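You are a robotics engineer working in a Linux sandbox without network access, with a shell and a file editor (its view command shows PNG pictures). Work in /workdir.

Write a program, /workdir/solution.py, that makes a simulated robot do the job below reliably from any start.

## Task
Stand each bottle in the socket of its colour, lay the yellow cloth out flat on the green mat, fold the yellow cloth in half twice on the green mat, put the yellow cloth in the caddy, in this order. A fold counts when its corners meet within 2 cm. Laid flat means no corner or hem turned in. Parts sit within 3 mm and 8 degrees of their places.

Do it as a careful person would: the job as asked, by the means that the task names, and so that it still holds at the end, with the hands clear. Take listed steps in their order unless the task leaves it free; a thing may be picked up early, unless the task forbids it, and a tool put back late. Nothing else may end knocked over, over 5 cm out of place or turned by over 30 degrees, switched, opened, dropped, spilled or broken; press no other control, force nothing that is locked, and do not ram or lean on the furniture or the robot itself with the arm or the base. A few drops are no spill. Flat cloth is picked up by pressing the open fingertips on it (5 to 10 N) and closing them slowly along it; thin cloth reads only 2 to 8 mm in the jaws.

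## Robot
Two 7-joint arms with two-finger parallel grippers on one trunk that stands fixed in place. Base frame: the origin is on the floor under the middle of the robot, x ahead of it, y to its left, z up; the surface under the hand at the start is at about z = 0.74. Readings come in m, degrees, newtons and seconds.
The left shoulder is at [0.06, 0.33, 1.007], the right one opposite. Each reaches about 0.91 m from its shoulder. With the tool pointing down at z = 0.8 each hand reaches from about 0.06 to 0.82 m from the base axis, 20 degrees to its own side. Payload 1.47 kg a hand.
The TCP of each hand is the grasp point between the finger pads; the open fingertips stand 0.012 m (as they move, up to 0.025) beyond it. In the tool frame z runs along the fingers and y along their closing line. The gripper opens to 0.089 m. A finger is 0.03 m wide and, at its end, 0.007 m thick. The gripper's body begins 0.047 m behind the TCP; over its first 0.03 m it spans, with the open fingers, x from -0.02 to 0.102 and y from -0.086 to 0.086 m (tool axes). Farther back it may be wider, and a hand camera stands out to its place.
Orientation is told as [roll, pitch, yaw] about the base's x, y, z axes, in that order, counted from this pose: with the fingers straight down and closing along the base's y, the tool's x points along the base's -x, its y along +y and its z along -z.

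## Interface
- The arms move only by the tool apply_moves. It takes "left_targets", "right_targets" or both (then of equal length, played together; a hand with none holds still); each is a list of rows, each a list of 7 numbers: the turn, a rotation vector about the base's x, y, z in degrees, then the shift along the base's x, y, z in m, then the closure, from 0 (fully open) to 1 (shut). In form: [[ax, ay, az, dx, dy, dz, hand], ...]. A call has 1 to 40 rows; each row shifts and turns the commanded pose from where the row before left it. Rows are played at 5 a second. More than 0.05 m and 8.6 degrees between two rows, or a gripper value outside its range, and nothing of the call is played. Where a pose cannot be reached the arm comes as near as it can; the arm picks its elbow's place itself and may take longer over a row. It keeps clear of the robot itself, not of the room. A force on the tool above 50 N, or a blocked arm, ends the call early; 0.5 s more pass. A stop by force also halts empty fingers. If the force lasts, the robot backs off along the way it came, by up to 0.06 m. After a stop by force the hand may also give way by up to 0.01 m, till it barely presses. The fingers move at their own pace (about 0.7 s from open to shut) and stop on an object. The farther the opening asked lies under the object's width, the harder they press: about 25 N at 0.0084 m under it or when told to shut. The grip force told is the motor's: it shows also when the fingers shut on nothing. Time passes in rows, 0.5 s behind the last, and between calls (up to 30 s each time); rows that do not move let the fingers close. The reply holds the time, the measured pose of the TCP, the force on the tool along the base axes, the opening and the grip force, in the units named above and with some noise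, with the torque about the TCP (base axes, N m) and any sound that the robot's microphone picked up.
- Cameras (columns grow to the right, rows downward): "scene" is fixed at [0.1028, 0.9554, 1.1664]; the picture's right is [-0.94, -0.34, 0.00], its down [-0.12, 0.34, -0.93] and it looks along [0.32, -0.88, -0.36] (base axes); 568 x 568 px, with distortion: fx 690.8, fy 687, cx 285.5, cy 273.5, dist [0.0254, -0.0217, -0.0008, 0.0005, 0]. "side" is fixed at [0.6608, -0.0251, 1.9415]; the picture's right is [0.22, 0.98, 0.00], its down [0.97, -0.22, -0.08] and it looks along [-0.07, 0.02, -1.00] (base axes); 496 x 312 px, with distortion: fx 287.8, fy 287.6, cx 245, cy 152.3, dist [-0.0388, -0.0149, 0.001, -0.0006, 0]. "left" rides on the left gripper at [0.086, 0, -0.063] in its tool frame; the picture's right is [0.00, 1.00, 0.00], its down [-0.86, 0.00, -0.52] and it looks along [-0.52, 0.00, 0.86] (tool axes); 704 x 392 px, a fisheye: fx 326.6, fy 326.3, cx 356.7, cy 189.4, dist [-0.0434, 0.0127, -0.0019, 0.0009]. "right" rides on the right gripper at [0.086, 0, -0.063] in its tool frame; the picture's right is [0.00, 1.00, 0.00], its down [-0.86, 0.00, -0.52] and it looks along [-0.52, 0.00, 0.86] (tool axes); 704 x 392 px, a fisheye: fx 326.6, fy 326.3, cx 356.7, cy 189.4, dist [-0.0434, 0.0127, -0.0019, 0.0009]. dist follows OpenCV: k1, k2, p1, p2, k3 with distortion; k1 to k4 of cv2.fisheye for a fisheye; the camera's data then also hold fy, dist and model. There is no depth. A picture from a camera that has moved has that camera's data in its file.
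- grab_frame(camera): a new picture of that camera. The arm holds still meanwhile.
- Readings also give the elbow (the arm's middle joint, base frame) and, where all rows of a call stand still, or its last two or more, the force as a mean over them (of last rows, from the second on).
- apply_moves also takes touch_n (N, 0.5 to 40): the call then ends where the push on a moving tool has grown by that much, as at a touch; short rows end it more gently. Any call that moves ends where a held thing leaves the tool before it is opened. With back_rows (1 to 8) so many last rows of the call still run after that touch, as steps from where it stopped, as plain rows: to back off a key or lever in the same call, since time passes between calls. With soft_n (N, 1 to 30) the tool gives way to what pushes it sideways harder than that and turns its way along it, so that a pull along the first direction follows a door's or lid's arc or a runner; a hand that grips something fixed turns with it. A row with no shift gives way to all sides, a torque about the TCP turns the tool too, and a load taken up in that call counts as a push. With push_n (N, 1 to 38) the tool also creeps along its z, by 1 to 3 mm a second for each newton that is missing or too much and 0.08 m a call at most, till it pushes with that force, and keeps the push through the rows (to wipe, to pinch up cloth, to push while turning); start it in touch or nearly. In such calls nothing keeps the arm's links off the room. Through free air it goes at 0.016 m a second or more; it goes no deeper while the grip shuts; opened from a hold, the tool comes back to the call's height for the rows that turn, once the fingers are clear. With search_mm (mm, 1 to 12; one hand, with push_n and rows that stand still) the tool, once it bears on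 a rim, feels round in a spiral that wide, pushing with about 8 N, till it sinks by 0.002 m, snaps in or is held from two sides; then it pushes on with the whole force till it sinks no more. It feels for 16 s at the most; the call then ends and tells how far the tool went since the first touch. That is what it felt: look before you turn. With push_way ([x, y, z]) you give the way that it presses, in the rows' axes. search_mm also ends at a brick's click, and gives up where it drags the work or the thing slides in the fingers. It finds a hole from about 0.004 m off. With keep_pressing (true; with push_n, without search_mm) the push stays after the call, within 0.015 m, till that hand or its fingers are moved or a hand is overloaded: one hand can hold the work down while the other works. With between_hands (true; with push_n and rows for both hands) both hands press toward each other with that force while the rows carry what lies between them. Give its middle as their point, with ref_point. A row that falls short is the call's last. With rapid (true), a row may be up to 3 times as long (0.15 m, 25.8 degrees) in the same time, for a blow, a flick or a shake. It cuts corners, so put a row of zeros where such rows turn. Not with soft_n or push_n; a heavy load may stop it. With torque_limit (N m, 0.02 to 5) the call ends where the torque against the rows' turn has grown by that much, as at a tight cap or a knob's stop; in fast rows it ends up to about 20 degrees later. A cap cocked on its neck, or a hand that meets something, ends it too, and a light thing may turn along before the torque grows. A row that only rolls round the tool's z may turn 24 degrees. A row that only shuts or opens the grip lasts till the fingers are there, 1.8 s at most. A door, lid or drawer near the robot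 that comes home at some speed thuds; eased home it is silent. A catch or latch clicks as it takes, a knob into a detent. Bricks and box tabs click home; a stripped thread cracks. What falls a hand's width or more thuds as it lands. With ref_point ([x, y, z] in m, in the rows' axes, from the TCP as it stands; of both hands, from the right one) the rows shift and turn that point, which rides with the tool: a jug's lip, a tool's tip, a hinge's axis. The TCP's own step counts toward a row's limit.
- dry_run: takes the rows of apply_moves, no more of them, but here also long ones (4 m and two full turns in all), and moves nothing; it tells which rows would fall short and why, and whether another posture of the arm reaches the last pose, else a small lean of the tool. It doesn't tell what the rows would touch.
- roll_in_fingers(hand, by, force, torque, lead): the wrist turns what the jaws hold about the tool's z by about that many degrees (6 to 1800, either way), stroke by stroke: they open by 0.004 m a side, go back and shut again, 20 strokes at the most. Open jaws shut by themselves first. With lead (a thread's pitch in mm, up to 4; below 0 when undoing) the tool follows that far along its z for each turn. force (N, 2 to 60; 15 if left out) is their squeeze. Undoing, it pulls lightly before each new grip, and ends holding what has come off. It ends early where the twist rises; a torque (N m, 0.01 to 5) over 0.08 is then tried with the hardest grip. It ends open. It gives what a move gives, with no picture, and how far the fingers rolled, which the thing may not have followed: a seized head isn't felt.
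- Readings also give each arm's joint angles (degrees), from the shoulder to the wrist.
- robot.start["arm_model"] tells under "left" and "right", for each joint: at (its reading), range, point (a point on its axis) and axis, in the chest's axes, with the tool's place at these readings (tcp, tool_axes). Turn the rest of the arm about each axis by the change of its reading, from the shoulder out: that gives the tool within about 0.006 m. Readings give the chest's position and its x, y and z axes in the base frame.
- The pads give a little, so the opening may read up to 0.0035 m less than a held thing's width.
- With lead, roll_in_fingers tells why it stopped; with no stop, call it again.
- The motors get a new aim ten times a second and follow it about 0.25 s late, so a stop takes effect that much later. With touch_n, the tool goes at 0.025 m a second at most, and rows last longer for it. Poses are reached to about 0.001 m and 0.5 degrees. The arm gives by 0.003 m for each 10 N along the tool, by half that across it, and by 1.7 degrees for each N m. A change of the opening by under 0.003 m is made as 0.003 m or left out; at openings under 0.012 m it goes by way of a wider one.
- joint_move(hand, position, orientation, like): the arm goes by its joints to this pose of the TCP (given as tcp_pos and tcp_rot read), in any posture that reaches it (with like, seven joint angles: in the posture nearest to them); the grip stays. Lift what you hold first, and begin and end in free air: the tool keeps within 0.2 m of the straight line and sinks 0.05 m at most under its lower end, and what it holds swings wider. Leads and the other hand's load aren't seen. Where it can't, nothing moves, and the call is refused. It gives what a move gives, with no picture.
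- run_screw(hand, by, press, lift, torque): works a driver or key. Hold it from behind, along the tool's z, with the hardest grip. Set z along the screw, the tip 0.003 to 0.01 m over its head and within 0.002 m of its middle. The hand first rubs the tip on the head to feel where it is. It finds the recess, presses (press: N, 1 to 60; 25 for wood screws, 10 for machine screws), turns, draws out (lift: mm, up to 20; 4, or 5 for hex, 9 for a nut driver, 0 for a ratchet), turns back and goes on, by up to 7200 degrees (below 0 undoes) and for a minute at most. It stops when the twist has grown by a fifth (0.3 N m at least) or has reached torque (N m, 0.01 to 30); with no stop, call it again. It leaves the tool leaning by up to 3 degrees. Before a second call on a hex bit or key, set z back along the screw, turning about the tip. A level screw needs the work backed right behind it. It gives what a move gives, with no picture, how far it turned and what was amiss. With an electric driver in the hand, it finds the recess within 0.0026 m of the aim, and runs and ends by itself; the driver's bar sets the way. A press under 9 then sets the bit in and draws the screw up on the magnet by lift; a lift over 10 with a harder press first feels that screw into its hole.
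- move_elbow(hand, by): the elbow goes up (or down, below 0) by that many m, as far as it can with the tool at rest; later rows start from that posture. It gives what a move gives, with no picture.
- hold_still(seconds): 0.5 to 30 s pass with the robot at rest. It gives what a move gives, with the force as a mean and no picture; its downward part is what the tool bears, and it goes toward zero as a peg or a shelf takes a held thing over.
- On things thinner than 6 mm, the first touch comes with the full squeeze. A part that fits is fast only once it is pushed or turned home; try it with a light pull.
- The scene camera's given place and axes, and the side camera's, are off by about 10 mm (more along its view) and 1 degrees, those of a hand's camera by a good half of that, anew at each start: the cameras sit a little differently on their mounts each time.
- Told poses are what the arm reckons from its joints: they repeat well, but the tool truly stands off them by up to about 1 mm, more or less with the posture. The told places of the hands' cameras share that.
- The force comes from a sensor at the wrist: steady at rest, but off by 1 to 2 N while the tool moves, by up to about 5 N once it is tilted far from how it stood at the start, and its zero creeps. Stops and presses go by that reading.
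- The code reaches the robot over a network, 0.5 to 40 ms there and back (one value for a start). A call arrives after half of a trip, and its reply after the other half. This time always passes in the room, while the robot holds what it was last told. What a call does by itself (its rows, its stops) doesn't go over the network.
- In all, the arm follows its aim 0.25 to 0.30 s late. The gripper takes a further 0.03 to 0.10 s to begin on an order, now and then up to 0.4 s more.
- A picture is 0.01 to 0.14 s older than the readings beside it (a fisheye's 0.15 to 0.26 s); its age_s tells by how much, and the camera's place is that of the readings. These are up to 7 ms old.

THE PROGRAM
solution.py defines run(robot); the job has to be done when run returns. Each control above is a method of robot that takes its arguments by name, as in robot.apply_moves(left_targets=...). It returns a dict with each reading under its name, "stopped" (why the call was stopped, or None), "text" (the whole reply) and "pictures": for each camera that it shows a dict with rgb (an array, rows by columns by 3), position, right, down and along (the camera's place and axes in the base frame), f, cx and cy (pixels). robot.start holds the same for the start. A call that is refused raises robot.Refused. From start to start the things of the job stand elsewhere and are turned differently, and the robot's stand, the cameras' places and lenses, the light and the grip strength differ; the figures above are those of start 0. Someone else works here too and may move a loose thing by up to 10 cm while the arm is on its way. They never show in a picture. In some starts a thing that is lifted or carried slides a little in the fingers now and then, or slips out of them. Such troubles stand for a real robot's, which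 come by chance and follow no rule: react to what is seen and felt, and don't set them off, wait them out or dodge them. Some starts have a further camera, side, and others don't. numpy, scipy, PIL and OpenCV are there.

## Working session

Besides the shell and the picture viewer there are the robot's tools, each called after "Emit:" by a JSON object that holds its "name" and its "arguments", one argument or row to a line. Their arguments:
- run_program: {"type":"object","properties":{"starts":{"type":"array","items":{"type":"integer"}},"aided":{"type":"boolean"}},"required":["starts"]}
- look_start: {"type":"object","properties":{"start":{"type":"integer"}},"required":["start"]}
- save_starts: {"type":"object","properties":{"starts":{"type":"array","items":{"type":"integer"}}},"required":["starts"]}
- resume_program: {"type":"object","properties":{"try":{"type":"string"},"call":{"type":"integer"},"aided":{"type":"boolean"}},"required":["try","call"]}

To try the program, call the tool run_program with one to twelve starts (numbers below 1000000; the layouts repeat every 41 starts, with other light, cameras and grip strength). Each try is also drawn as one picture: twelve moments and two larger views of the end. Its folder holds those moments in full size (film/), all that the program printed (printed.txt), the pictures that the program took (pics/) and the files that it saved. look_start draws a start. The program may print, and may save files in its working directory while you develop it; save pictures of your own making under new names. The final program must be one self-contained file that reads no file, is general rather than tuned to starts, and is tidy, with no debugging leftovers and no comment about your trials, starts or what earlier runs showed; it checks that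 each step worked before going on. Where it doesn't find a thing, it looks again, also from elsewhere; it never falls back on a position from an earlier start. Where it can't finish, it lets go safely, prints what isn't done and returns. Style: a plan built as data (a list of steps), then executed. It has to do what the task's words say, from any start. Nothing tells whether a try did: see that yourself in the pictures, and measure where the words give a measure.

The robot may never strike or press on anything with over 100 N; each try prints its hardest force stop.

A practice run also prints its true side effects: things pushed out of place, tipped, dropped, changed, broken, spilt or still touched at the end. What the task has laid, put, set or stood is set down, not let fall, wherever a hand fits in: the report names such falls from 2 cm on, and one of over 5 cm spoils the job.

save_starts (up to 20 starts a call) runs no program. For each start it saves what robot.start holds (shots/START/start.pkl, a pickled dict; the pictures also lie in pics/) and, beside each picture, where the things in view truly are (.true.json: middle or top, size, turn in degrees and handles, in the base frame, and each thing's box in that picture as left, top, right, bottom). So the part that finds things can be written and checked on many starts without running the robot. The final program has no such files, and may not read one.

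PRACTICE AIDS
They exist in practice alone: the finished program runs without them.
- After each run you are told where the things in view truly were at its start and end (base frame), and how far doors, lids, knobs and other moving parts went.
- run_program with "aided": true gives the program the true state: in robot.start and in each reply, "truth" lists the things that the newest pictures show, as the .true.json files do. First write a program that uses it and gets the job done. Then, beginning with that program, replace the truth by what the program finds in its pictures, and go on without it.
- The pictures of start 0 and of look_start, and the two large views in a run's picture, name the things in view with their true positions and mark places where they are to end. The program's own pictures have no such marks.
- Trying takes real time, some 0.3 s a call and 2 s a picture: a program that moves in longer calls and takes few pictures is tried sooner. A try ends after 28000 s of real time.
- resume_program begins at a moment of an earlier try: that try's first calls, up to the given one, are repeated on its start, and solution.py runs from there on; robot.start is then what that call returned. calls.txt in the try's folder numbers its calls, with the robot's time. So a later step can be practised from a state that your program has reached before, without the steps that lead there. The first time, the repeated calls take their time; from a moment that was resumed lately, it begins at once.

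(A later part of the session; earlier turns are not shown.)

View /workdir/dev/m1.png

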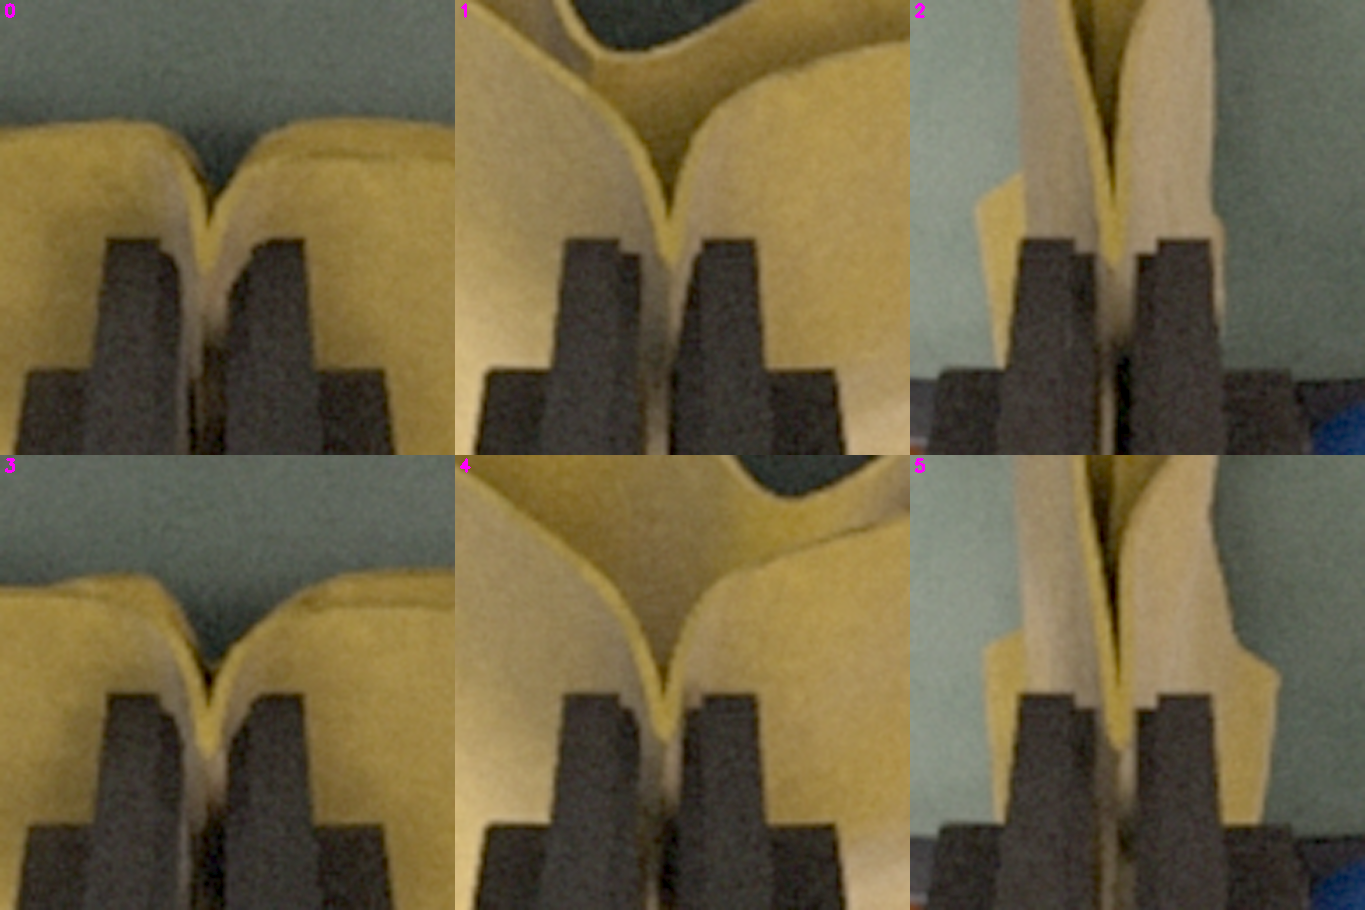

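```bash
cd /workdir; ls; ls dev dev/src; wc -l dev/src/*; cat dev/mk.sh; cat dev/lim.py dev/s1.py dev/rep.py dev/res.py
```

```text
__pycache__
dev
pics
runs
shots
solution.py
start0
dev:
a1.py
a2.py
a3.py
a4.py
a5.py
a6.py
a7.py
a8.py
a9.py
b1.py
b2.py
b3.py
b4.py
b5.py
b6.py
b7.py
b8.py
b9.py
base.py
both.py
c1.py
c2.py
c3.py
c4.py
c5.py
close.py
dbg.py
geo.py
hands.py
hands2.py
hands3.py
kin.py
last.sh
lim.py
m1.png
m2.png
mk.sh
mock.py
mont.py
off.py
old_60_scoop.py
rep.py
res.py
s1.py
sc.py
scn.py
smoke.py
smoke2.py
snap.py
sol.py
src
src_v1
src_v2
summ.py
t1.py
t10.py
t11.py
t12.py
t13.py
t14.py
t15.py
t16.py
t17.py
t18.py
t19.py
t2.py
t20.py
t21.py
t22.py
t23.py
t24.py
t3.py
t4.py
t5.py
t6.py
t7.py
t8.py
t9.py
top.py
u1.py
u2.py
u3.py
u4.py
u5.py
u6.py
u7.py
u8.py
u9.py
v1.py
v2.py
v3.py
v4.py
v5.py
v6.py
v7.py
w1.py
w2.py
w3.py
w4.py
w5.py
w6.py
x1.py
x10.py
x11.py
x12.py
x13.py
x2.py
x3.py
x4.py
x5.py
x6.py
x7.py
x8.py
x9.py
y1.py
y2.py
y3.py

dev/src:
10_core.py
20_caddy.py
25_cloth.py
30_job.py
40_bottles.py
45_room.py
50_spread.py
60_fold.py
70_plan.py
  482 dev/src/10_core.py
  223 dev/src/20_caddy.py
  150 dev/src/25_cloth.py
  108 dev/src/30_job.py
  151 dev/src/40_bottles.py
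   74 dev/src/45_room.py
  255 dev/src/50_spread.py
  146 dev/src/60_fold.py
   85 dev/src/70_plan.py
 1674 total
#!/bin/bash
# mk.sh [extra files]: build dev/sol.py from the parts; with extras also solution.py = parts + extras
cd /workdir; cat dev/src/*.py > dev/sol.py
if [ $# -gt 0 ]; then cat dev/sol.py dev/dbg.py "$@" > solution.py; fi
PLAN=tuple(replace(s,tries=n) for s,n in zip(PLAN,(12,2,9,2,4,4,2,2)))
def bottles_stand(job): return len(job.bottles)==6
def has_room(job): return True
def caddy_is_back(job): return folded_twice(job)
# ---- reports for development
import os as _os
START=int(_os.getcwd().split('start')[-1]); VAR=START//41
NAMES={'blue':'bike wash bottle','green':'wet lube bottle','orange':'chain cleaner bottle','white':'dry lube bottle','purple':'frame polish bottle','red':'tyre sealant bottle'}
_lac=Job.look_at_cloth; LAST=['start']
def _rep(job):
    n0=getattr(job.arms,'count',0)
    _lac(job); c=job.cloth; t=true_thing(job.arms.truth,'yellow cloth')
    o='# look %d%s %s A%.2f'%(job.arms.count,'+'*((job.arms.count-n0)//2-1),LAST[0],c.area/CLOTH**2)
    if c.area>0.9*CLOTH**2 or LAST[0][:4] in('fold','stow','put_','turn'): o+=' box %s f%d s%d'%(' '.join('%d'%round(x*1000) for x in c.sides()),round(c.flaw()*1000),round(skew(c)[1]*1000))
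    if t:
        k=np.array(t['own_corners']); P=[(i,j) for i in range(4) for j in range(i)]
        d=np.sort([norm(k[i]-k[j]) for i,j in P]); e=np.sort([norm((k[i]-k[j])[:2]) for i,j in P]); I=lambda v:' '.join('%d'%round(x*1000) for x in v)
        o+=' |%.2f z %s'%(t['lies_open'],I(k[:,2]-0.74))
        if LAST[0] in('fold_first','turn_strip') or (LAST[0]=='fold_second' and c.area>0.45*CLOTH**2): o+=' d %s xy %s'%(I(d[:2]),I(e[:2]))
        elif LAST[0] in('fold_second','stow','put_caddy_back','even_out'): o+=' d %s xy %s'%(I(d[-1:]),I(e[-1:]))
        elif t['lies_open']>0.9: o+=' d %s'%I(d[[0,1,4,5]])
    print(o+' t%d'%job.arms.reply['time_s'])
Job.look_at_cloth=_rep
def _named(f):
    def g(job,*a):
        LAST[0]=f.__name__; print('==',f.__name__,'call?',job.arms.reply['time_s'])
        try: return f(job,*a)
        except Trouble as e: print('# TROUBLE',f.__name__,str(e)[:70],'t%d'%job.arms.reply['time_s']); raise
    g.__name__=f.__name__; return g
_spread=spread
def spread(job,g):
    LAST[0]='spread'; t=true_thing(job.arms.truth,'yellow cloth')
    if t:
        k=np.array(t['own_corners'])[:,:2]; LAST[0]+='(%s)'%','.join('%d'%np.argmin(norm(k-c.place))+('' if norm(k-c.place).min()<0.012 else '?') for c in g.corners)
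    _spread(job,g)
unfold=_named(unfold); draw_back=_named(draw_back); iron=_named(iron); shake_out=_named(shake_out)
_survey=survey
def survey(job):
    try: _survey(job)
    except Trouble as e: print('# TROUBLE survey',e,[b.name for b in job.bottles]); raise
_fit_caddy=fit_caddy
def fit_caddy(v,*a):
    r=_fit_caddy(v,*a); print('   caddy',r,len(v)); return r
_follow=Arms.follow
def _fol(self,paths,rest=0,**o):
    _follow(self,paths,rest,**o)
    if 'push_n' in o and all(p[-1].gap==0 for p in paths.values()): print('# pinched',*['%.1f'%(1000*self.gap(h)) for h in paths],'from %.0f'%(1000*paths['left'][0].gap))
Arms.follow=_fol
def replan(): 
    global PLAN
    PLAN=tuple(replace(s,do=_named(globals()[s.do.__name__]),done=globals()[s.done.__name__]) for s in PLAN)
_run=run
def run(robot):
    replan(); _run(robot); print('# real %.0f'%(_time.time()-_T0))
def bottles_stand(job): return True
def resumed(robot, run):
    """a Job as the run had it"""
    import glob
    job=revive(robot,run); job.arms.truth=None
    ds=[_pickle.load(open(f,'rb')) for f in sorted(glob.glob('/workdir/runs/%s/v*.pkl'%run))[:8]]
    views=[View(d['picture'],job.arms.mount[d['hand']]) for d in ds]
    job.caddy=job.home=fit_caddy(views,spot_caddy(views[:2]))[0]; job.mat=find_mat(views[:2]); job.bottles=find_bottles(views[2:],job.caddy[:2],0.3)
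    job.aim=vec(job.mat[0][0]+0.13,lane(job))
    return job
def snap(job):
    r=job.arms.robot.grab_frame(camera='scene'); c=true_thing(r.get('truth'),'yellow cloth')
    if c: print('# ',(np.array(c['own_corners'])-job.arms.pose('left').tip).round(3).tolist())
RUN=int(_os.getcwd().split('/')[-1].split('_')[0]) if _os.getcwd().split('/')[-1][0].isdigit() else 0
```

```bash
cd /workdir; cat dev/src/10_core.py
```

```text
"""Stand the bottles in their sockets, spread the cloth, fold it twice and put it in the caddy."""
from collections import Counter
from contextlib import suppress
from dataclasses import dataclass, field, replace
from itertools import permutations
from typing import Callable

import cv2
import numpy as np
from scipy import ndimage
from scipy.optimize import least_squares
from scipy.spatial.transform import Rotation

TABLE = 0.74
UP = np.array([0.0, 0.0, 1.0])
HANDS = ("left", "right")
SIDE = {"left": 1, "right": -1}
OTHER = {"left": "right", "right": "left"}
SHOULDER = {"left": np.array([0.06, 0.33, 1.007]), "right": np.array([0.06, -0.33, 1.007])}
ELBOW_OUT = {"left": 0.6, "right": 0.40}    # how far to its side each elbow may swing
ELBOW_LOW = 1.02                            # with the elbow that high the forearm clears the bottles
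JOINT_MARGINS = (30, 6, 45, 6, 6, 6, 6)     # how far from its ends each joint is kept
HOVER = 0.145                               # fingertips that high clear every bottle
OPEN = 0.089
TIP = 0.025                                 # from the TCP to the tips of the shut fingers
FINGERS_DOWN = np.diag([-1.0, 1.0, -1.0])


class Trouble(Exception):
    """A step did not come out as it should."""


# ---------------------------------------------------------------- geometry

def vec(*values):
    return np.array(values, float)


def norm(v):
    return np.linalg.norm(v, axis=-1)


def unit(v):
    v = np.asarray(v, float)
    return v / np.maximum(norm(v), 1e-12)[..., None]


def heading(degrees):
    a = np.radians(degrees)
    return np.stack([np.cos(a), np.sin(a)], axis=-1)


def bearing(v):
    return float(np.degrees(np.arctan2(v[1], v[0])))


def across(v):
    """The level vector a quarter turn to the left of v."""
    return np.stack([-v[..., 1], v[..., 0]], axis=-1)


def turned(points, degrees):
    c, s = heading(degrees)
    return np.asarray(points, float) @ np.array([[c, s], [-s, c]])


def at(xy, height=0.0):
    """Points that far above the table."""
    xy = np.asarray(xy, float)[..., :2]
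    return np.concatenate([xy, np.zeros(xy.shape[:-1] + (1,)) + TABLE + height], axis=-1)


def wrap(degrees, middle=0.0):
    return (degrees - middle + 180.0) % 360.0 - 180.0 + middle


def to_segment(points, a, b):
    """Distances of points from the segment a-b."""
    t = np.clip((points - a) @ (b - a) / max((b - a) @ (b - a), 1e-12), 0, 1)
    return norm(points - a - t[..., None] * (b - a))


def tilt(lean):
    """The turn that points downward fingers toward this level way, by its length in degrees."""
    return Rotation.from_rotvec([lean[1], -lean[0], 0.0], degrees=True)


@dataclass
class Pose:
    """Place of the shut fingertips, turn about the vertical, the level way in which the
    fingers lean (its length in degrees) and the opening (None: as it is)."""
    tip: np.ndarray
    yaw: float
    lean: np.ndarray = field(default_factory=lambda: np.zeros(2))
    gap: float = None

    @classmethod
    def of(cls, tip, turn, near_yaw, gap=None):
        """The pose of a hand turned so from fingers down; its yaw is counted near the one given."""
        along = turn.apply(-UP)
        lean = unit(along[:2]) * np.degrees(np.arccos(np.clip(-along[2], -1, 1)))
        return cls(tip, wrap(bearing((tilt(-lean) * turn).apply([1.0, 0.0, 0.0])), near_yaw), lean, gap)

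    @property
    def turn(self):
        return tilt(self.lean) * Rotation.from_euler("z", self.yaw, degrees=True)

    @property
    def axes(self):
        return self.turn.as_matrix() @ FINGERS_DOWN

    @property
    def tcp(self):
        return self.tip - TIP * self.axes[:, 2]

    def shifted(self, by, **changes):
        return replace(self, tip=self.tip + by, **changes)

    def toward(self, other, t):
        return Pose(self.tip + t * (other.tip - self.tip), self.yaw + t * (other.yaw - self.yaw),
                    self.lean + t * (other.lean - self.lean), self.gap + t * (other.gap - self.gap))


def extension(hand, pose):
    """The distance from the shoulder to the wrist at this pose."""
    along = pose.axes[:, 2]
    flange = pose.tcp - 0.247 * along - SHOULDER[hand]
    way = unit(flange) - 0.2 * UP
    return norm(flange - 0.076 * unit(way - along * (way @ along)))


def slack(hand, pose):
    """How much farther the arm could stretch or fold at this pose."""
    length = extension(hand, pose)
    return min(0.632 - length, length - 0.18)


def reachable(hand, pose):
    """The pose with as little lean, away from the shoulder or toward it, added as the arm needs."""
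    outward = unit(pose.tip[:2] - SHOULDER[hand][:2]) * np.sign(extension(hand, pose) - 0.4)
    for extra in range(60):
        leaning = replace(pose, lean=pose.lean + extra * outward)
        if slack(hand, leaning) > 0:
            break
    return leaning


def gripper_boxes(gap):
    """Boxes that hold one half of the gripper, in the tool's axes."""
    half = (gap or 0.0) / 2
    return np.array([((-0.015, half, -0.030), (0.015, half + 0.011, TIP)),
                     ((-0.016, half, -0.047), (0.016, half + 0.030, -0.030)),
                     ((-0.020, 0.0, -0.130), (0.020, half + 0.048, -0.047)),
                     ((-0.038, 0.0, -0.300), (0.038, 0.055, -0.050)),
                     ((0.0, 0.0, -0.130), (0.105, 0.030, -0.047)),
                     ((-0.062, 0.0, -0.130), (0.0, 0.030, -0.083))])


def gripper_points(pose):
    """Points all over the gripper at this pose."""
    shares = np.moveaxis(np.mgrid[0:1:3j, 0:1:2j, 0:1:4j], 0, -1).reshape(-1, 1, 3)
    low, high = np.moveaxis(gripper_boxes(pose.gap), 1, 0)
    points = (low + shares * (high - low)).reshape(-1, 3)
    return pose.tcp + np.vstack([points, points * (1, -1, 1)]) @ pose.axes.T


def clearance(pose, points):
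    """The least distance between the gripper at this pose and these points."""
    q = (points - pose.tcp) @ pose.axes
    q[:, 1] = abs(q[:, 1])
    boxes = gripper_boxes(pose.gap)
    beyond = np.maximum(boxes[:, 0] - q[:, None], q[:, None] - boxes[:, 1])
    return float((norm(beyond.clip(0)) + beyond.max(axis=2).clip(None, 0)).min(initial=1.0))


def easy_yaw(hand, tip):
    """The yaw at which the last joint stands in the middle of its range."""
    return bearing(tip[:2] - SHOULDER[hand][:2]) + 180.0 * SIDE[hand]


def yaw_fits(hand, pose, margin=15.0):
    return abs(pose.yaw - easy_yaw(hand, pose.tip)) < 180.0 - margin


# ---------------------------------------------------------------- cameras

class View:
    """A picture with its camera. mount corrects the told camera: a turn and a shift in its axes."""

    def __init__(self, picture, mount):
        self.rgb = np.ascontiguousarray(picture["rgb"])
        u, _, vt = np.linalg.svd(np.array([picture[k] for k in ("right", "down", "along")], float).T)
        self.told_axes, self.told_place = u @ vt, np.array(picture["position"], float)
        self.focus = vec(picture["f"], picture.get("fy", picture["f"]))
        self.centre = vec(picture["cx"], picture["cy"])
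        self.dist = np.array(picture["dist"], float)
        self.mount = mount
        hsv = cv2.cvtColor(cv2.GaussianBlur(self.rgb, (0, 0), 0.7).astype(np.float32) / 255, cv2.COLOR_RGB2HSV)
        self.hue, self.sat, self.val = cv2.split(hsv)
        self.mat = (abs(self.hue - 118) < 52) & (self.sat > 0.08) & (self.sat < 0.36) & (self.val > 0.2)
        self.mat_rgb = np.median(self.rgb[self.mat], axis=0) if self.mat.sum() > 2000 else vec(105, 122, 102)
        self.mat_level = self.mat_rgb.max() / 255

    @property
    def axes(self):
        return self.told_axes @ Rotation.from_rotvec(self.mount[:3]).as_matrix()

    @property
    def place(self):
        return self.told_place + self.told_axes @ self.mount[3:]

    def project(self, points):
        q = (np.asarray(points, float) - self.place) @ self.axes
        r = np.hypot(q[..., 0], q[..., 1]) + 1e-12
        t = np.minimum(np.arctan2(r, q[..., 2]), 1.6)
        stretch = t * (1 + t * t * np.polyval(self.dist[::-1], t * t)) / r
        return q[..., :2] * stretch[..., None] * self.focus + self.centre

    def rays(self, pixels):
        n = (np.asarray(pixels, float) - self.centre) / self.focus
        t = seen = np.maximum(norm(n), 1e-9)
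        for _ in range(6):
            t = seen / (1 + t * t * np.polyval(self.dist[::-1], t * t))
        q = np.concatenate([n * (np.sin(t) / seen)[..., None], np.cos(t)[..., None]], axis=-1)
        return q @ self.axes.T

    def hit(self, pixels, height=0.0):
        rays = self.rays(pixels)
        return self.place + rays * ((TABLE + height - self.place[2]) / rays[..., 2])[..., None]

    def inside(self, pixels):
        rows, columns = self.hue.shape
        return ((pixels > 2) & (pixels < (columns - 3, rows - 3))).all(axis=-1) & (norm(pixels - self.centre) < 340)

    def clear(self, pixels):
        """Which pixels lie inside and are not hidden by the hand's own, nearly shut fingers."""
        below = pixels[..., 1] - self.centre[1] - 20
        wedge = (below > 0) & (abs(pixels[..., 0] - self.centre[0]) < 70 + 0.5 * below + 2 * (below - 110).clip(0))
        return self.inside(pixels) & ~wedge

    def tones(self):
        """How much more red and how much less blue than the mat each pixel is."""
        tone = np.log((cv2.GaussianBlur(self.rgb.astype(np.float32), (0, 0), 0.7) + 4) / (self.mat_rgb + 4))
        return tone[..., 0] - tone[..., 1], tone[..., 1] - tone[..., 2]

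    def colour(self, hue):
        """How much each pixel is of that strong hue (None: white), from 0 to 1."""
        if hue is None:
            bright = np.clip((self.val * (1 - self.sat) / self.mat_level - 0.85) / 0.25, 0, 1)
            return bright * np.clip((0.36 - self.sat) / 0.08, 0, 1) * ~self.mat
        width = 7 if 15 < hue < 60 else 15
        near = np.clip((width + 4 - abs(wrap(self.hue - hue))) / 4, 0, 1)
        return near * np.clip((self.sat - (0.58 if 15 < hue < 60 else 0.38)) / 0.08, 0, 1) * (self.val > 0.1)


def sample(image, pixels):
    """The image at these pixels (any shape of at least two axes); 0 outside."""
    if not pixels.size:
        return np.zeros(pixels.shape[:-1] + image.shape[2:])
    grid = pixels.reshape(-1, pixels.shape[-2], 2).astype(np.float32)
    out = cv2.remap(image.astype(np.float32), grid[..., 0], grid[..., 1], cv2.INTER_LINEAR)
    return out.reshape(pixels.shape[:-1] + image.shape[2:])


class Grid:
    """A level raster over the table: rows along x, columns along y."""

    def __init__(self, low, high, cell):
        self.low, self.cell = np.asarray(low, float), cell
        self.shape = tuple(int(n) for n in np.round((np.asarray(high) - self.low) / cell))
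        self.xy = self.low + cell * np.moveaxis(np.indices(self.shape), 0, -1)

    def index(self, xy):
        return (np.asarray(xy)[..., :2] - self.low) / self.cell

    def read(self, image, xy, outside=0.0):
        index = np.moveaxis(self.index(xy), -1, 0)
        values = ndimage.map_coordinates(image.astype(float), index.reshape(2, -1), order=1, cval=outside)
        return values.reshape(index.shape[1:])

    def ring_mean(self, image, inner, outer):
        n = int(outer / self.cell) + 1
        r = self.cell * np.hypot(*np.mgrid[-n:n + 1, -n:n + 1])
        kernel = ((r >= inner) & (r <= outer)).astype(np.float32)
        return cv2.filter2D(image.astype(np.float32), -1, kernel / kernel.sum())

    def peak(self, image):
        index = np.unravel_index(np.argmax(image), self.shape)
        return self.xy[index].copy(), float(image[index])


# ---------------------------------------------------------------- arms

class Chain:
    """An arm's joints, to foresee which postures a way of the hand leads through."""

    def __init__(self, hand, model, chest):
        self.hand = hand
        self.zero, self.range = np.array(model["at"]), np.array(model["range"])
        self.points, self.lines = np.array(model["point"]) + chest, unit(model["axis"])
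        self.tcp, self.axes = np.array(model["tcp"]) + chest, np.array(model["tool_axes"]).T

    def solve(self, angles):
        """The TCP, the tool's axes, the Jacobian, and the places of the elbow and of its housing."""
        turn, shift, points, lines = np.eye(3), np.zeros(3), [], []
        for point, line, angle in zip(self.points, self.lines, np.radians(angles - self.zero)):
            points.append(turn @ point + shift)
            lines.append(turn @ line)
            turn = turn @ cv2.Rodrigues(line * angle)[0]
            shift = points[-1] - turn @ point
        tcp = turn @ self.tcp + shift
        jacobian = np.hstack([np.cross(lines, tcp - np.array(points)), lines]).T
        return tcp, turn @ self.axes, jacobian, np.array([points[3], points[3] - 0.095 * lines[3]])

    def track(self, angles, tcp, axes):
        for _ in range(2):
            here, turn, jacobian, _ = self.solve(angles)
            miss = np.append(tcp - here, cv2.Rodrigues(axes @ turn.T)[0])
            angles = angles + np.degrees(jacobian.T @ np.linalg.solve(jacobian @ jacobian.T + 1e-5 * np.eye(6), miss))
        return angles

    def swivels(self, start):
        """Other postures for the same pose of the tool, that the joints reach with the tool straying and sinking little."""
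        tcp, axes = self.solve(start)[:2]
        mirrored = self.track(wrap(start * vec(1, -1, 1, 1, 1, 1, 1) + vec(180, 0, 180, 0, 0, 0, 0)), tcp, axes)
        ends = [(angles, sign * np.linalg.svd(self.solve(angles)[2])[2][-1]) for angles in (start, mirrored) for sign in (1, -1)]
        for _ in range(24):
            for k, (angles, way) in enumerate(ends):
                free = np.linalg.svd(self.solve(angles)[2])[2][-1]
                way = free * np.sign(free @ way)
                ends[k] = angles, _ = self.track(angles + 12 * way, tcp, axes), way
                strays = np.array([self.solve(start + t * (angles - start))[0] - tcp for t in (0.25, 0.5, 0.75)])
                if norm(strays).max() < 0.09 and -strays[:, 2].min() < max(tcp[2] - TIP - TABLE - HOVER, 0.008):
                    yield angles

    def strains(self, angles, path):
        """For each pose: above 0 where a joint comes to its end, or the elbow too far in, out or down."""
        side = SIDE[self.hand]
        for pose in path:
            angles = self.track(angles, pose.tcp, pose.axes)
            beyond = (np.maximum(angles - self.range[:, 1], self.range[:, 0] - angles) + JOINT_MARGINS).max()
            elbow = self.solve(angles)[3]
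            inward = min(0.17, 0.2 + 0.4 * side * pose.tcp[1]) - side * elbow[0, 1]
            outward = (side * elbow[:, 1]).max() - ELBOW_OUT[self.hand]
            yield max(outward, 0.3 * inward, ELBOW_LOW - elbow[:, 2].min(), 0.001 * beyond)

    def rate(self, angles, path):
        """For how many poses of the path the arm stays unstrained, and how much it has to spare just after them."""
        worst = np.maximum.accumulate(list(self.strains(angles, path)))
        return int((worst <= 0).sum()), -worst[min((worst <= 0).sum() + 2, len(path) - 1)]

    def best_posture(self, angles, path):
        """The posture from which the arm gets farthest along the path unstrained (None: this one)."""
        best, rating = None, self.rate(angles, path)
        if rating[0] < len(path):
            rating = (rating[0], rating[1] + 0.005)
            for other in self.swivels(angles):
                rating, best = max((rating, best), (self.rate(other, path), other), key=lambda option: option[0])
                if rating > (len(path), 0.015):
                    break
        return best


def between(start, goal, count):
    goal = replace(goal, gap=start.gap) if goal.gap is None else goal
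    return [start.toward(goal, k / count) for k in range(1, count + 1)]


def rows_needed(start, goal, step, turn):
    swing = np.hypot(goal.yaw - start.yaw, norm(goal.lean - start.lean))
    return max(1, int(np.ceil(max(norm(goal.tip - start.tip) / step, swing / turn))))


class Arms:
    """Moves the hands through poses and takes their pictures."""

    def __init__(self, robot):
        self.robot, self.reply = robot, robot.start
        self.asked_gap = {h: 0.0 if self.reply[h + "_finger_force"] > 2 else min(self.gap(h), OPEN) for h in HANDS}
        self.mount = {h: np.zeros(6) for h in HANDS}
        self.chain = {h: Chain(h, robot.start["arm_model"][h], robot.start["chest position"]) for h in HANDS}

    def angles(self, hand):
        return np.array(self.reply[hand + "_joint angles"])

    def gap(self, hand):
        return self.reply[hand + "_finger_gap"]

    def holds(self, hand):
        return self.asked_gap[hand] == 0 and self.gap(hand) > 0.0005

    def pose(self, hand):
        turn = Rotation.from_euler("xyz", self.reply[hand + "_tcp_rot"], degrees=True)
        tip = np.array(self.reply[hand + "_tcp_pos"]) + TIP * turn.apply(-UP)
        return Pose.of(tip, turn, easy_yaw(hand, tip) + SIDE[hand] * self.angles(hand)[6], self.asked_gap[hand])

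    @property
    def touched(self):
        return "as was asked" in self.reply["text"]

    @property
    def lost(self):
        return "left the tool" in self.reply["text"]

    def play(self, rows, **options):
        """Plays rows (turn, shift, opening) for each hand, until they end or are stopped."""
        count = len(next(iter(rows.values())))
        for first in range(0, count, 40):
            part = {h: r[first:first + 40] for h, r in rows.items()}
            targets = {h + "_targets": [[*map(float, row[:6]), float(np.clip(1 - row[6] / OPEN, 0, 1))] for row in r]
                       for h, r in part.items()}
            self.reply = self.robot.apply_moves(**targets, **options)
            self.asked_gap.update({h: r[-1][6] for h, r in part.items()})
            if self.reply["stopped"]:
                if not (self.touched or self.lost or "search_mm" in options):
                    raise Trouble(self.reply["stopped"])
                return
            if "would meet" in self.reply["text"] or "out of reach" in self.reply["text"]:
                raise Trouble("an arm fell short of its way")

    def paths(self, ways, step, turn):
        """The poses, row by row and all hands in step, from where the hands are through their ways."""
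        ways = {h: w if isinstance(w, list) else [w] for h, w in ways.items()}
        paths = {h: [self.pose(h)] for h in ways}
        for goals in zip(*ways.values()):
            count = max(rows_needed(paths[h][-1], goal, step, turn) for h, goal in zip(ways, goals))
            for h, goal in zip(ways, goals):
                paths[h] += between(paths[h][-1], goal, count)
        return paths

    def follow(self, paths, rest=0, **options):
        rows = {h: [[*Rotation.from_matrix(b.axes @ a.axes.T).as_rotvec(degrees=True), *(b.tcp - a.tcp), b.gap]
                    for a, b in zip(path, path[1:])] for h, path in paths.items()}
        self.play({h: r + [[0] * 6 + [r[-1][6]]] * rest for h, r in rows.items()}, **options)

    def go(self, ways, step=0.04, turn=7.5, **options):
        """Takes each hand through its poses, and rests for so many rows."""
        self.follow(self.paths(ways, step, turn), **options)

    def meets(self, hand, pose, force, step=0.005):
        """Goes to the pose, feeling for things in the way. A touch counts when a second try confirms it."""
        for _ in range(2):
            self.go({hand: pose}, step=step, touch_n=force)
            if not self.touched:
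                return False
        return True

    def tuck(self, hand, way):
        """In free air: swings the elbow to where it stays tucked in along that way. Tells for how many rows it does."""
        chain, path = self.chain[hand], self.paths({hand: way}, 0.05, 12)[hand][1:]
        posture = chain.best_posture(self.angles(hand), path)
        if posture is not None:
            with suppress(self.robot.Refused):
                self.reply = self.robot.joint_move(hand=hand, position=self.reply[hand + "_tcp_pos"],
                                                   orientation=self.reply[hand + "_tcp_rot"], like=posture.tolist())
        return chain.rate(self.angles(hand), path)[0]

    def travel(self, ways, rest=0):
        """go, for empty hands in free air: in as many legs as it takes to keep the elbows tucked in."""
        paths = self.paths(ways, 0.04, 7.5)
        while len(next(iter(paths.values()))) > 1:
            count = max(min(self.tuck(hand, path[1:]) for hand, path in paths.items()), 3)
            last = count + 1 >= len(next(iter(paths.values())))
            self.follow({h: path[:count + 1] for h, path in paths.items()}, rest=rest * last)
            paths = {h: path[count:] for h, path in paths.items()}

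    def set_gap(self, hands, gap, rest=0):
        self.play({h: [[0] * 6 + [gap]] * (1 + rest) for h in hands})

    def look(self, hand):
        return View(self.robot.grab_frame(camera=hand)["pictures"][hand], self.mount[hand])

    def viewpoint(self, hand, xy, height, yaw, lean=22.0, gap=OPEN):
        """A pose, the fingers that high, from which the hand's camera looks at xy."""
        pose = Pose(at(xy, height), yaw, -lean * heading(yaw), gap)
        for _ in range(3):
            leaning = reachable(hand, pose)
            camera = leaning.tcp + leaning.axes @ vec(0.086, 0, -0.063)
            along = leaning.axes @ vec(-0.45, 0, 0.89)
            miss = np.asarray(xy) - (camera + along * (TABLE - camera[2]) / along[2])[:2]
            pose = pose.shifted(np.append(0.7 * miss, 0))
        return reachable(hand, pose)
```

```bash
cd /workdir; cat dev/src/60_fold.py dev/src/70_plan.py
```

```text
# ---------------------------------------------------------------- folding the cloth

# The ways of the fingertips that pull two hanging halves over the front edge onto the mat: x from it, height, lean.
FIRST_LAY = ((-0.05, 0.16, 0), (-0.05, 0.06, 0), (0.01, 0.04, 20), (0.07, 0.025, 35), (0.195, 0.016, 40))
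SECOND_PINCHES = ((0.073, 0.0), (0.07, 0.003), (0.07, -0.003))     # the opening and the shift along the strip, try by try


def midline(cloth):
    """The middles of the right and the left side of the cloth's box."""
    box = cloth.box()
    middles = (box + np.roll(box, 1, axis=0)) / 2
    right = np.argmin(middles[:, 1])
    return middles[right], middles[right - 2]


def leave_fold(job, hands, gap, back):
    """Opens with the lower finger staying where it is, and draws the fingers out from the fold."""
    arms, ways = job.arms, {}
    job.folded = True
    for hand in hands:
        pose = arms.pose(hand)
        rising = pose.axes[:, 1] * np.sign(pose.axes[2, 1])
        ways[hand] = pose.shifted(rising * gap / 2, gap=gap)
    arms.play({h: [[0, 0, 0, *(p.tip - arms.pose(h).tip) / 2, gap]] * 2 for h, p in ways.items()})
    arms.go({h: [reachable(h, p.shifted(vec(*-back * unit(p.lean), rise))) for rise in (0.005, 0.08)]
             for h, p in ways.items()}, step=0.03)


def fold_first(job):
    """Lifts the cloth by both ends of its midline and pulls the two halves onto the mat together."""
    arms, near, points = job.arms, job.mat[0][0], obstacles(job)
    right, left = midline(job.cloth)
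    way = unit(left - right)
    pinch(job, {"left": pinch_pose("left", left - 0.025 * way, bearing(way), 0.05, points),
                "right": pinch_pose("right", right + 0.025 * way, bearing(way) - 180, 0.05, points)})
    span = norm(arms.pose("left").tip[:2] - arms.pose("right").tip[:2]) - 0.002
    yaws = {h: 90.0 * SIDE[h] for h in HANDS}
    carry(job, [between_hands(yaws, *(left + right) / 2, span, 0.16)], step=0.025)
    job.aim = vec(near + 0.12, lane(job))
    carry(job, [between_hands(yaws, near + x, lane(job), span, height, lean=lean) for x, height, lean in FIRST_LAY], step=0.025)
    leave_fold(job, HANDS, 0.024, 0.035)


def turn_strip(job):
    """Presses the open hand on the folded strip and turns it lengthwise, with its open side to the left."""
    box = job.cloth.box()
    along = max(box - np.roll(box, 1, axis=0), key=norm)
    swing = 1.35 * ((bearing(along) + 45) % 180 - 45)
    job.aim = vec(job.mat[0][0] + 0.17, job.mat[1][1] - 0.225)
    start, end = Pose(at(box.mean(axis=0)), 180 + swing / 2, gap=OPEN), Pose(at(job.aim), 180 - swing / 2, gap=OPEN)
    job.rest("right")
    press(job, {"left": start}, 4, [{"left": end}])
    job.arms.follow({"left": [start, *between(start, end, rows_needed(start, end, 0.006, 4.5))]}, push_n=4, push_way=[0, 0, -1])


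def closing(gap):
    return (*np.arange(gap, 0.011, -0.004), 0.0)


def pinch_layers(job, paths, thinnest, thickest, onward):
    """Closes the hands along the cloth. Smooths the ruck out again unless the left hand's is as thick as all layers."""
    arms, pushing = job.arms, dict(push_n=7.5, push_way=[0, 0, -1])
    press(job, {h: path[0] for h, path in paths.items()}, 7.5, onward)
    arms.follow(paths, **pushing)
    if not (thinnest < arms.gap("left") < thickest and all(arms.holds(h) for h in paths)):
        arms.follow({h: path[::-1] + [replace(path[0], gap=path[0].gap + 0.004 * k) for k in range(1, 5)]
                     for h, path in paths.items()}, **pushing)
        raise Trouble("the fingers did not get all layers")


def strip_grips(job):
    """The hands' poses at both ends of the strip's short midline and how far each leans outward, or None."""
    (right, left), (gap, shift) = midline(job.cloth), SECOND_PINCHES[job.pinches % len(SECOND_PINCHES)]
    way, points = unit(left - right), obstacles(job)
    spots = {"left": left - 0.027 * way + shift * across(way), "right": right + 0.022 * way + shift * across(way)}
    for lean in range(8, 27, 2):
        rolls = {"left": 4, "right": lean}
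        poses = {h: Pose(at(spots[h], 0.015 * np.sin(np.radians(rolls[h]))), bearing(way) - 90 + 270 * SIDE[h],
                         -SIDE[h] * rolls[h] * way, gap) for h in HANDS}
        if (all(slack(h, p) > 0.002 and yaw_fits(h, p) and clearance(p, points) > 0.004 for h, p in poses.items())
                and clearance(poses["left"], gripper_points(poses["right"])) > 0.009):
            return poses, rolls
    return None


def lies_lengthwise(job):
    right, left = midline(job.cloth)
    return folded_once(job) and norm(left - right) < 0.75 * CLOTH and abs(bearing(left - right) - 90) < 30 and bool(strip_grips(job))


def fold_second(job):
    """Lifts the strip by both ends of its short midline and pulls the two halves onto the mat together."""
    (poses, rolls), near = strip_grips(job), job.mat[0][0]
    (x, y), span = (poses["left"].tip + poses["right"].tip)[:2] / 2, norm((poses["left"].tip - poses["right"].tip)[:2]) - 0.002
    stations = [{h: Pose.of(at((near + ahead, y + SIDE[h] * span / 2), height + poses[h].tip[2] - TABLE),
                            Rotation.from_euler("zxy", (270 * SIDE[h], -SIDE[h] * rolls[h], lean), degrees=True), 270 * SIDE[h])
                 for h in HANDS} for ahead, height, lean in ((x - near, 0.17, 0), *FIRST_LAY)]
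    job.pinches += 1
    pinch_layers(job, {h: [replace(p, gap=gap) for gap in closing(p.gap)] for h, p in poses.items()}, 0.003, 0.0095, stations)
    job.aim = vec(near + 0.12, y)
    carry(job, stations, step=0.025)
    leave_fold(job, HANDS, 0.028, 0.035)


def folded_once(job):
    return on_mat(job) and job.cloth.fits(CLOTH / 2, CLOTH, 0.012, np.array([0.012, 0.012, 0.018, 0.018]), 0.012)


def folded_twice(job):
    return on_mat(job) and job.cloth.fits(CLOTH / 2, CLOTH / 2, 0.012, 0.016, 0.014)


# ---------------------------------------------------------------- into the caddy

# The way that lays the hanging cloth along the tray's diagonal: how far from its middle to the free corner, height, lean.
TRAY_LAY = ((-0.115, 0.26, 0), (-0.115, 0.19, 0), (-0.075, 0.16, 5), (0.015, 0.07, 20), (0.082, 0.022, 25))
BITE = 0.05                                 # the opening that gathers the corners


def stow(job):
    """Takes the cloth by its four corners, and lays it down in the tray from the bottles toward the free corner."""
    job.look_at_caddy("left")
    box, way = job.cloth.box(), turned(unit(sum(FREE_WALLS)), job.caddy[2])
    k = np.argmax(box @ (-1, 1))
    out = unit(box[k] - box[k - 2])
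    inner = box[k] + out * (((job.cloth.outline - box[k]) @ out).max() + 0.007 - BITE)
    path = [Pose(at(inner + gap / 2 * out, 0.0035), bearing(out) % 360 + 90, -out * min(0.4 / max(gap, 0.001), 20), gap)
            for gap in closing(BITE)]
    yaw = min(wrap(bearing(way) + vec(90, 270), 180), key=lambda yaw: abs(yaw - 180))
    entry, *stations = [{"left": Pose(at(job.caddy[:2] + along * way, height), yaw, -lean * way)}
                        for along, height, lean in ((0.06, 0.27, 0), *TRAY_LAY)]
    lifted = [{"left": Pose(at(inner - back * out, height), path[0].yaw)} for back, height in ((0.01, 0.05), (0.11, 0.2), (0.13, 0.27))]
    job.rest("right")
    pinch_layers(job, {"left": path}, 0.0028, 0.02, [*lifted, entry, *stations])
    carry(job, [*lifted, entry], step=0.02)
    job.aim = job.caddy[:2]
    carry(job, stations[:1], step=0.02, rest=6)
    carry(job, stations[1:], step=0.02)
    leave_fold(job, ["left"], 0.028, 0.03)


def stowed(job):
    inside = abs(turned(job.cloth.outline - job.caddy[:2], -job.caddy[2])) < TRAY + 0.004
    return inside.all() and job.cloth.fits(CLOTH / 2, CLOTH / 2, 0.014, 0.018, 0.018)


# ---------------------------------------------------------------- the plan

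@dataclass(frozen=True)
class Step:
    name: str
    do: Callable                            # one try at it
    done: Callable                          # whether it has worked, by what was last seen
    tries: int


PLAN = (
    Step("stand each bottle in its socket", stand_bottle, bottles_stand, 20),
    Step("make room for the cloth", make_room, has_room, 5),
    Step("lay the cloth out flat", flatten, lies_flat, 20),
    Step("pull the cloth square", pull_square, lies_square, 10),
    Step("fold the cloth in half", fold_first, folded_once, 6),
    Step("turn the folded strip", turn_strip, lies_lengthwise, 10),
    Step("fold the cloth in half again", fold_second, folded_twice, 6),
    Step("put the caddy back in its place", put_caddy_back, caddy_is_back, 5),
    Step("put the cloth in the caddy", stow, stowed, 4),
)


def let_go_safely(job, failures):
    """Sets down what the hands hold and takes them up."""
    arms = job.arms
    last = next((h for h in HANDS if arms.holds(h)), "left")
    for hand in (OTHER[last], last):
        pose = arms.pose(hand)
        with suppress(*failures):
            if hand == last and arms.holds(hand):
                if arms.gap(hand) > 0.018:
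                    arms.go({hand: replace(pose, tip=at(pose.tip, RIM))}, step=0.005, touch_n=4)
                elif pose.tip[2] > TABLE + 0.04:
                    job.rest(OTHER[hand])
                    drape(job, hand)
        with suppress(*failures):
            if arms.asked_gap[hand] == 0:
                arms.set_gap([hand], min(arms.gap(hand) + 0.02, OPEN), rest=1)
            job.rise(hand)


def look_over(job, failures):
    """Looks for what is not known, and at the cloth once the bottles stand. Tells whether all was found."""
    for _ in range(4):
        try:
            if len(job.bottles) < len(BOTTLES):
                survey(job)
            if bottles_stand(job):
                job.look_at_cloth()
            return True
        except failures as trouble:
            print(f"Looking again: {trouble}")
            let_go_safely(job, failures)
    return False


def next_step(job, index):
    """Goes on past the steps that have worked, or back to one whose result is gone."""
    if not bottles_stand(job):
        return 0
    while index < len(PLAN) and PLAN[index].done(job):
        index += 1
    while 0 < index < len(PLAN) and not PLAN[index - 1].done(job):
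        index -= 1
    return index


def run(robot):
    job, failures = Job(robot), (Trouble, robot.Refused)
    index, tries = 0, Counter()
    while look_over(job, failures):
        index = next_step(job, index)
        if index == len(PLAN) or tries[index] == PLAN[index].tries:
            break
        tries[index] += 1
        try:
            PLAN[index].do(job)
        except failures as trouble:
            print(f"Trouble at '{PLAN[index].name}': {trouble}")
            let_go_safely(job, failures)
    for step in PLAN[index:]:
        print(f"Not done: {step.name}")
```

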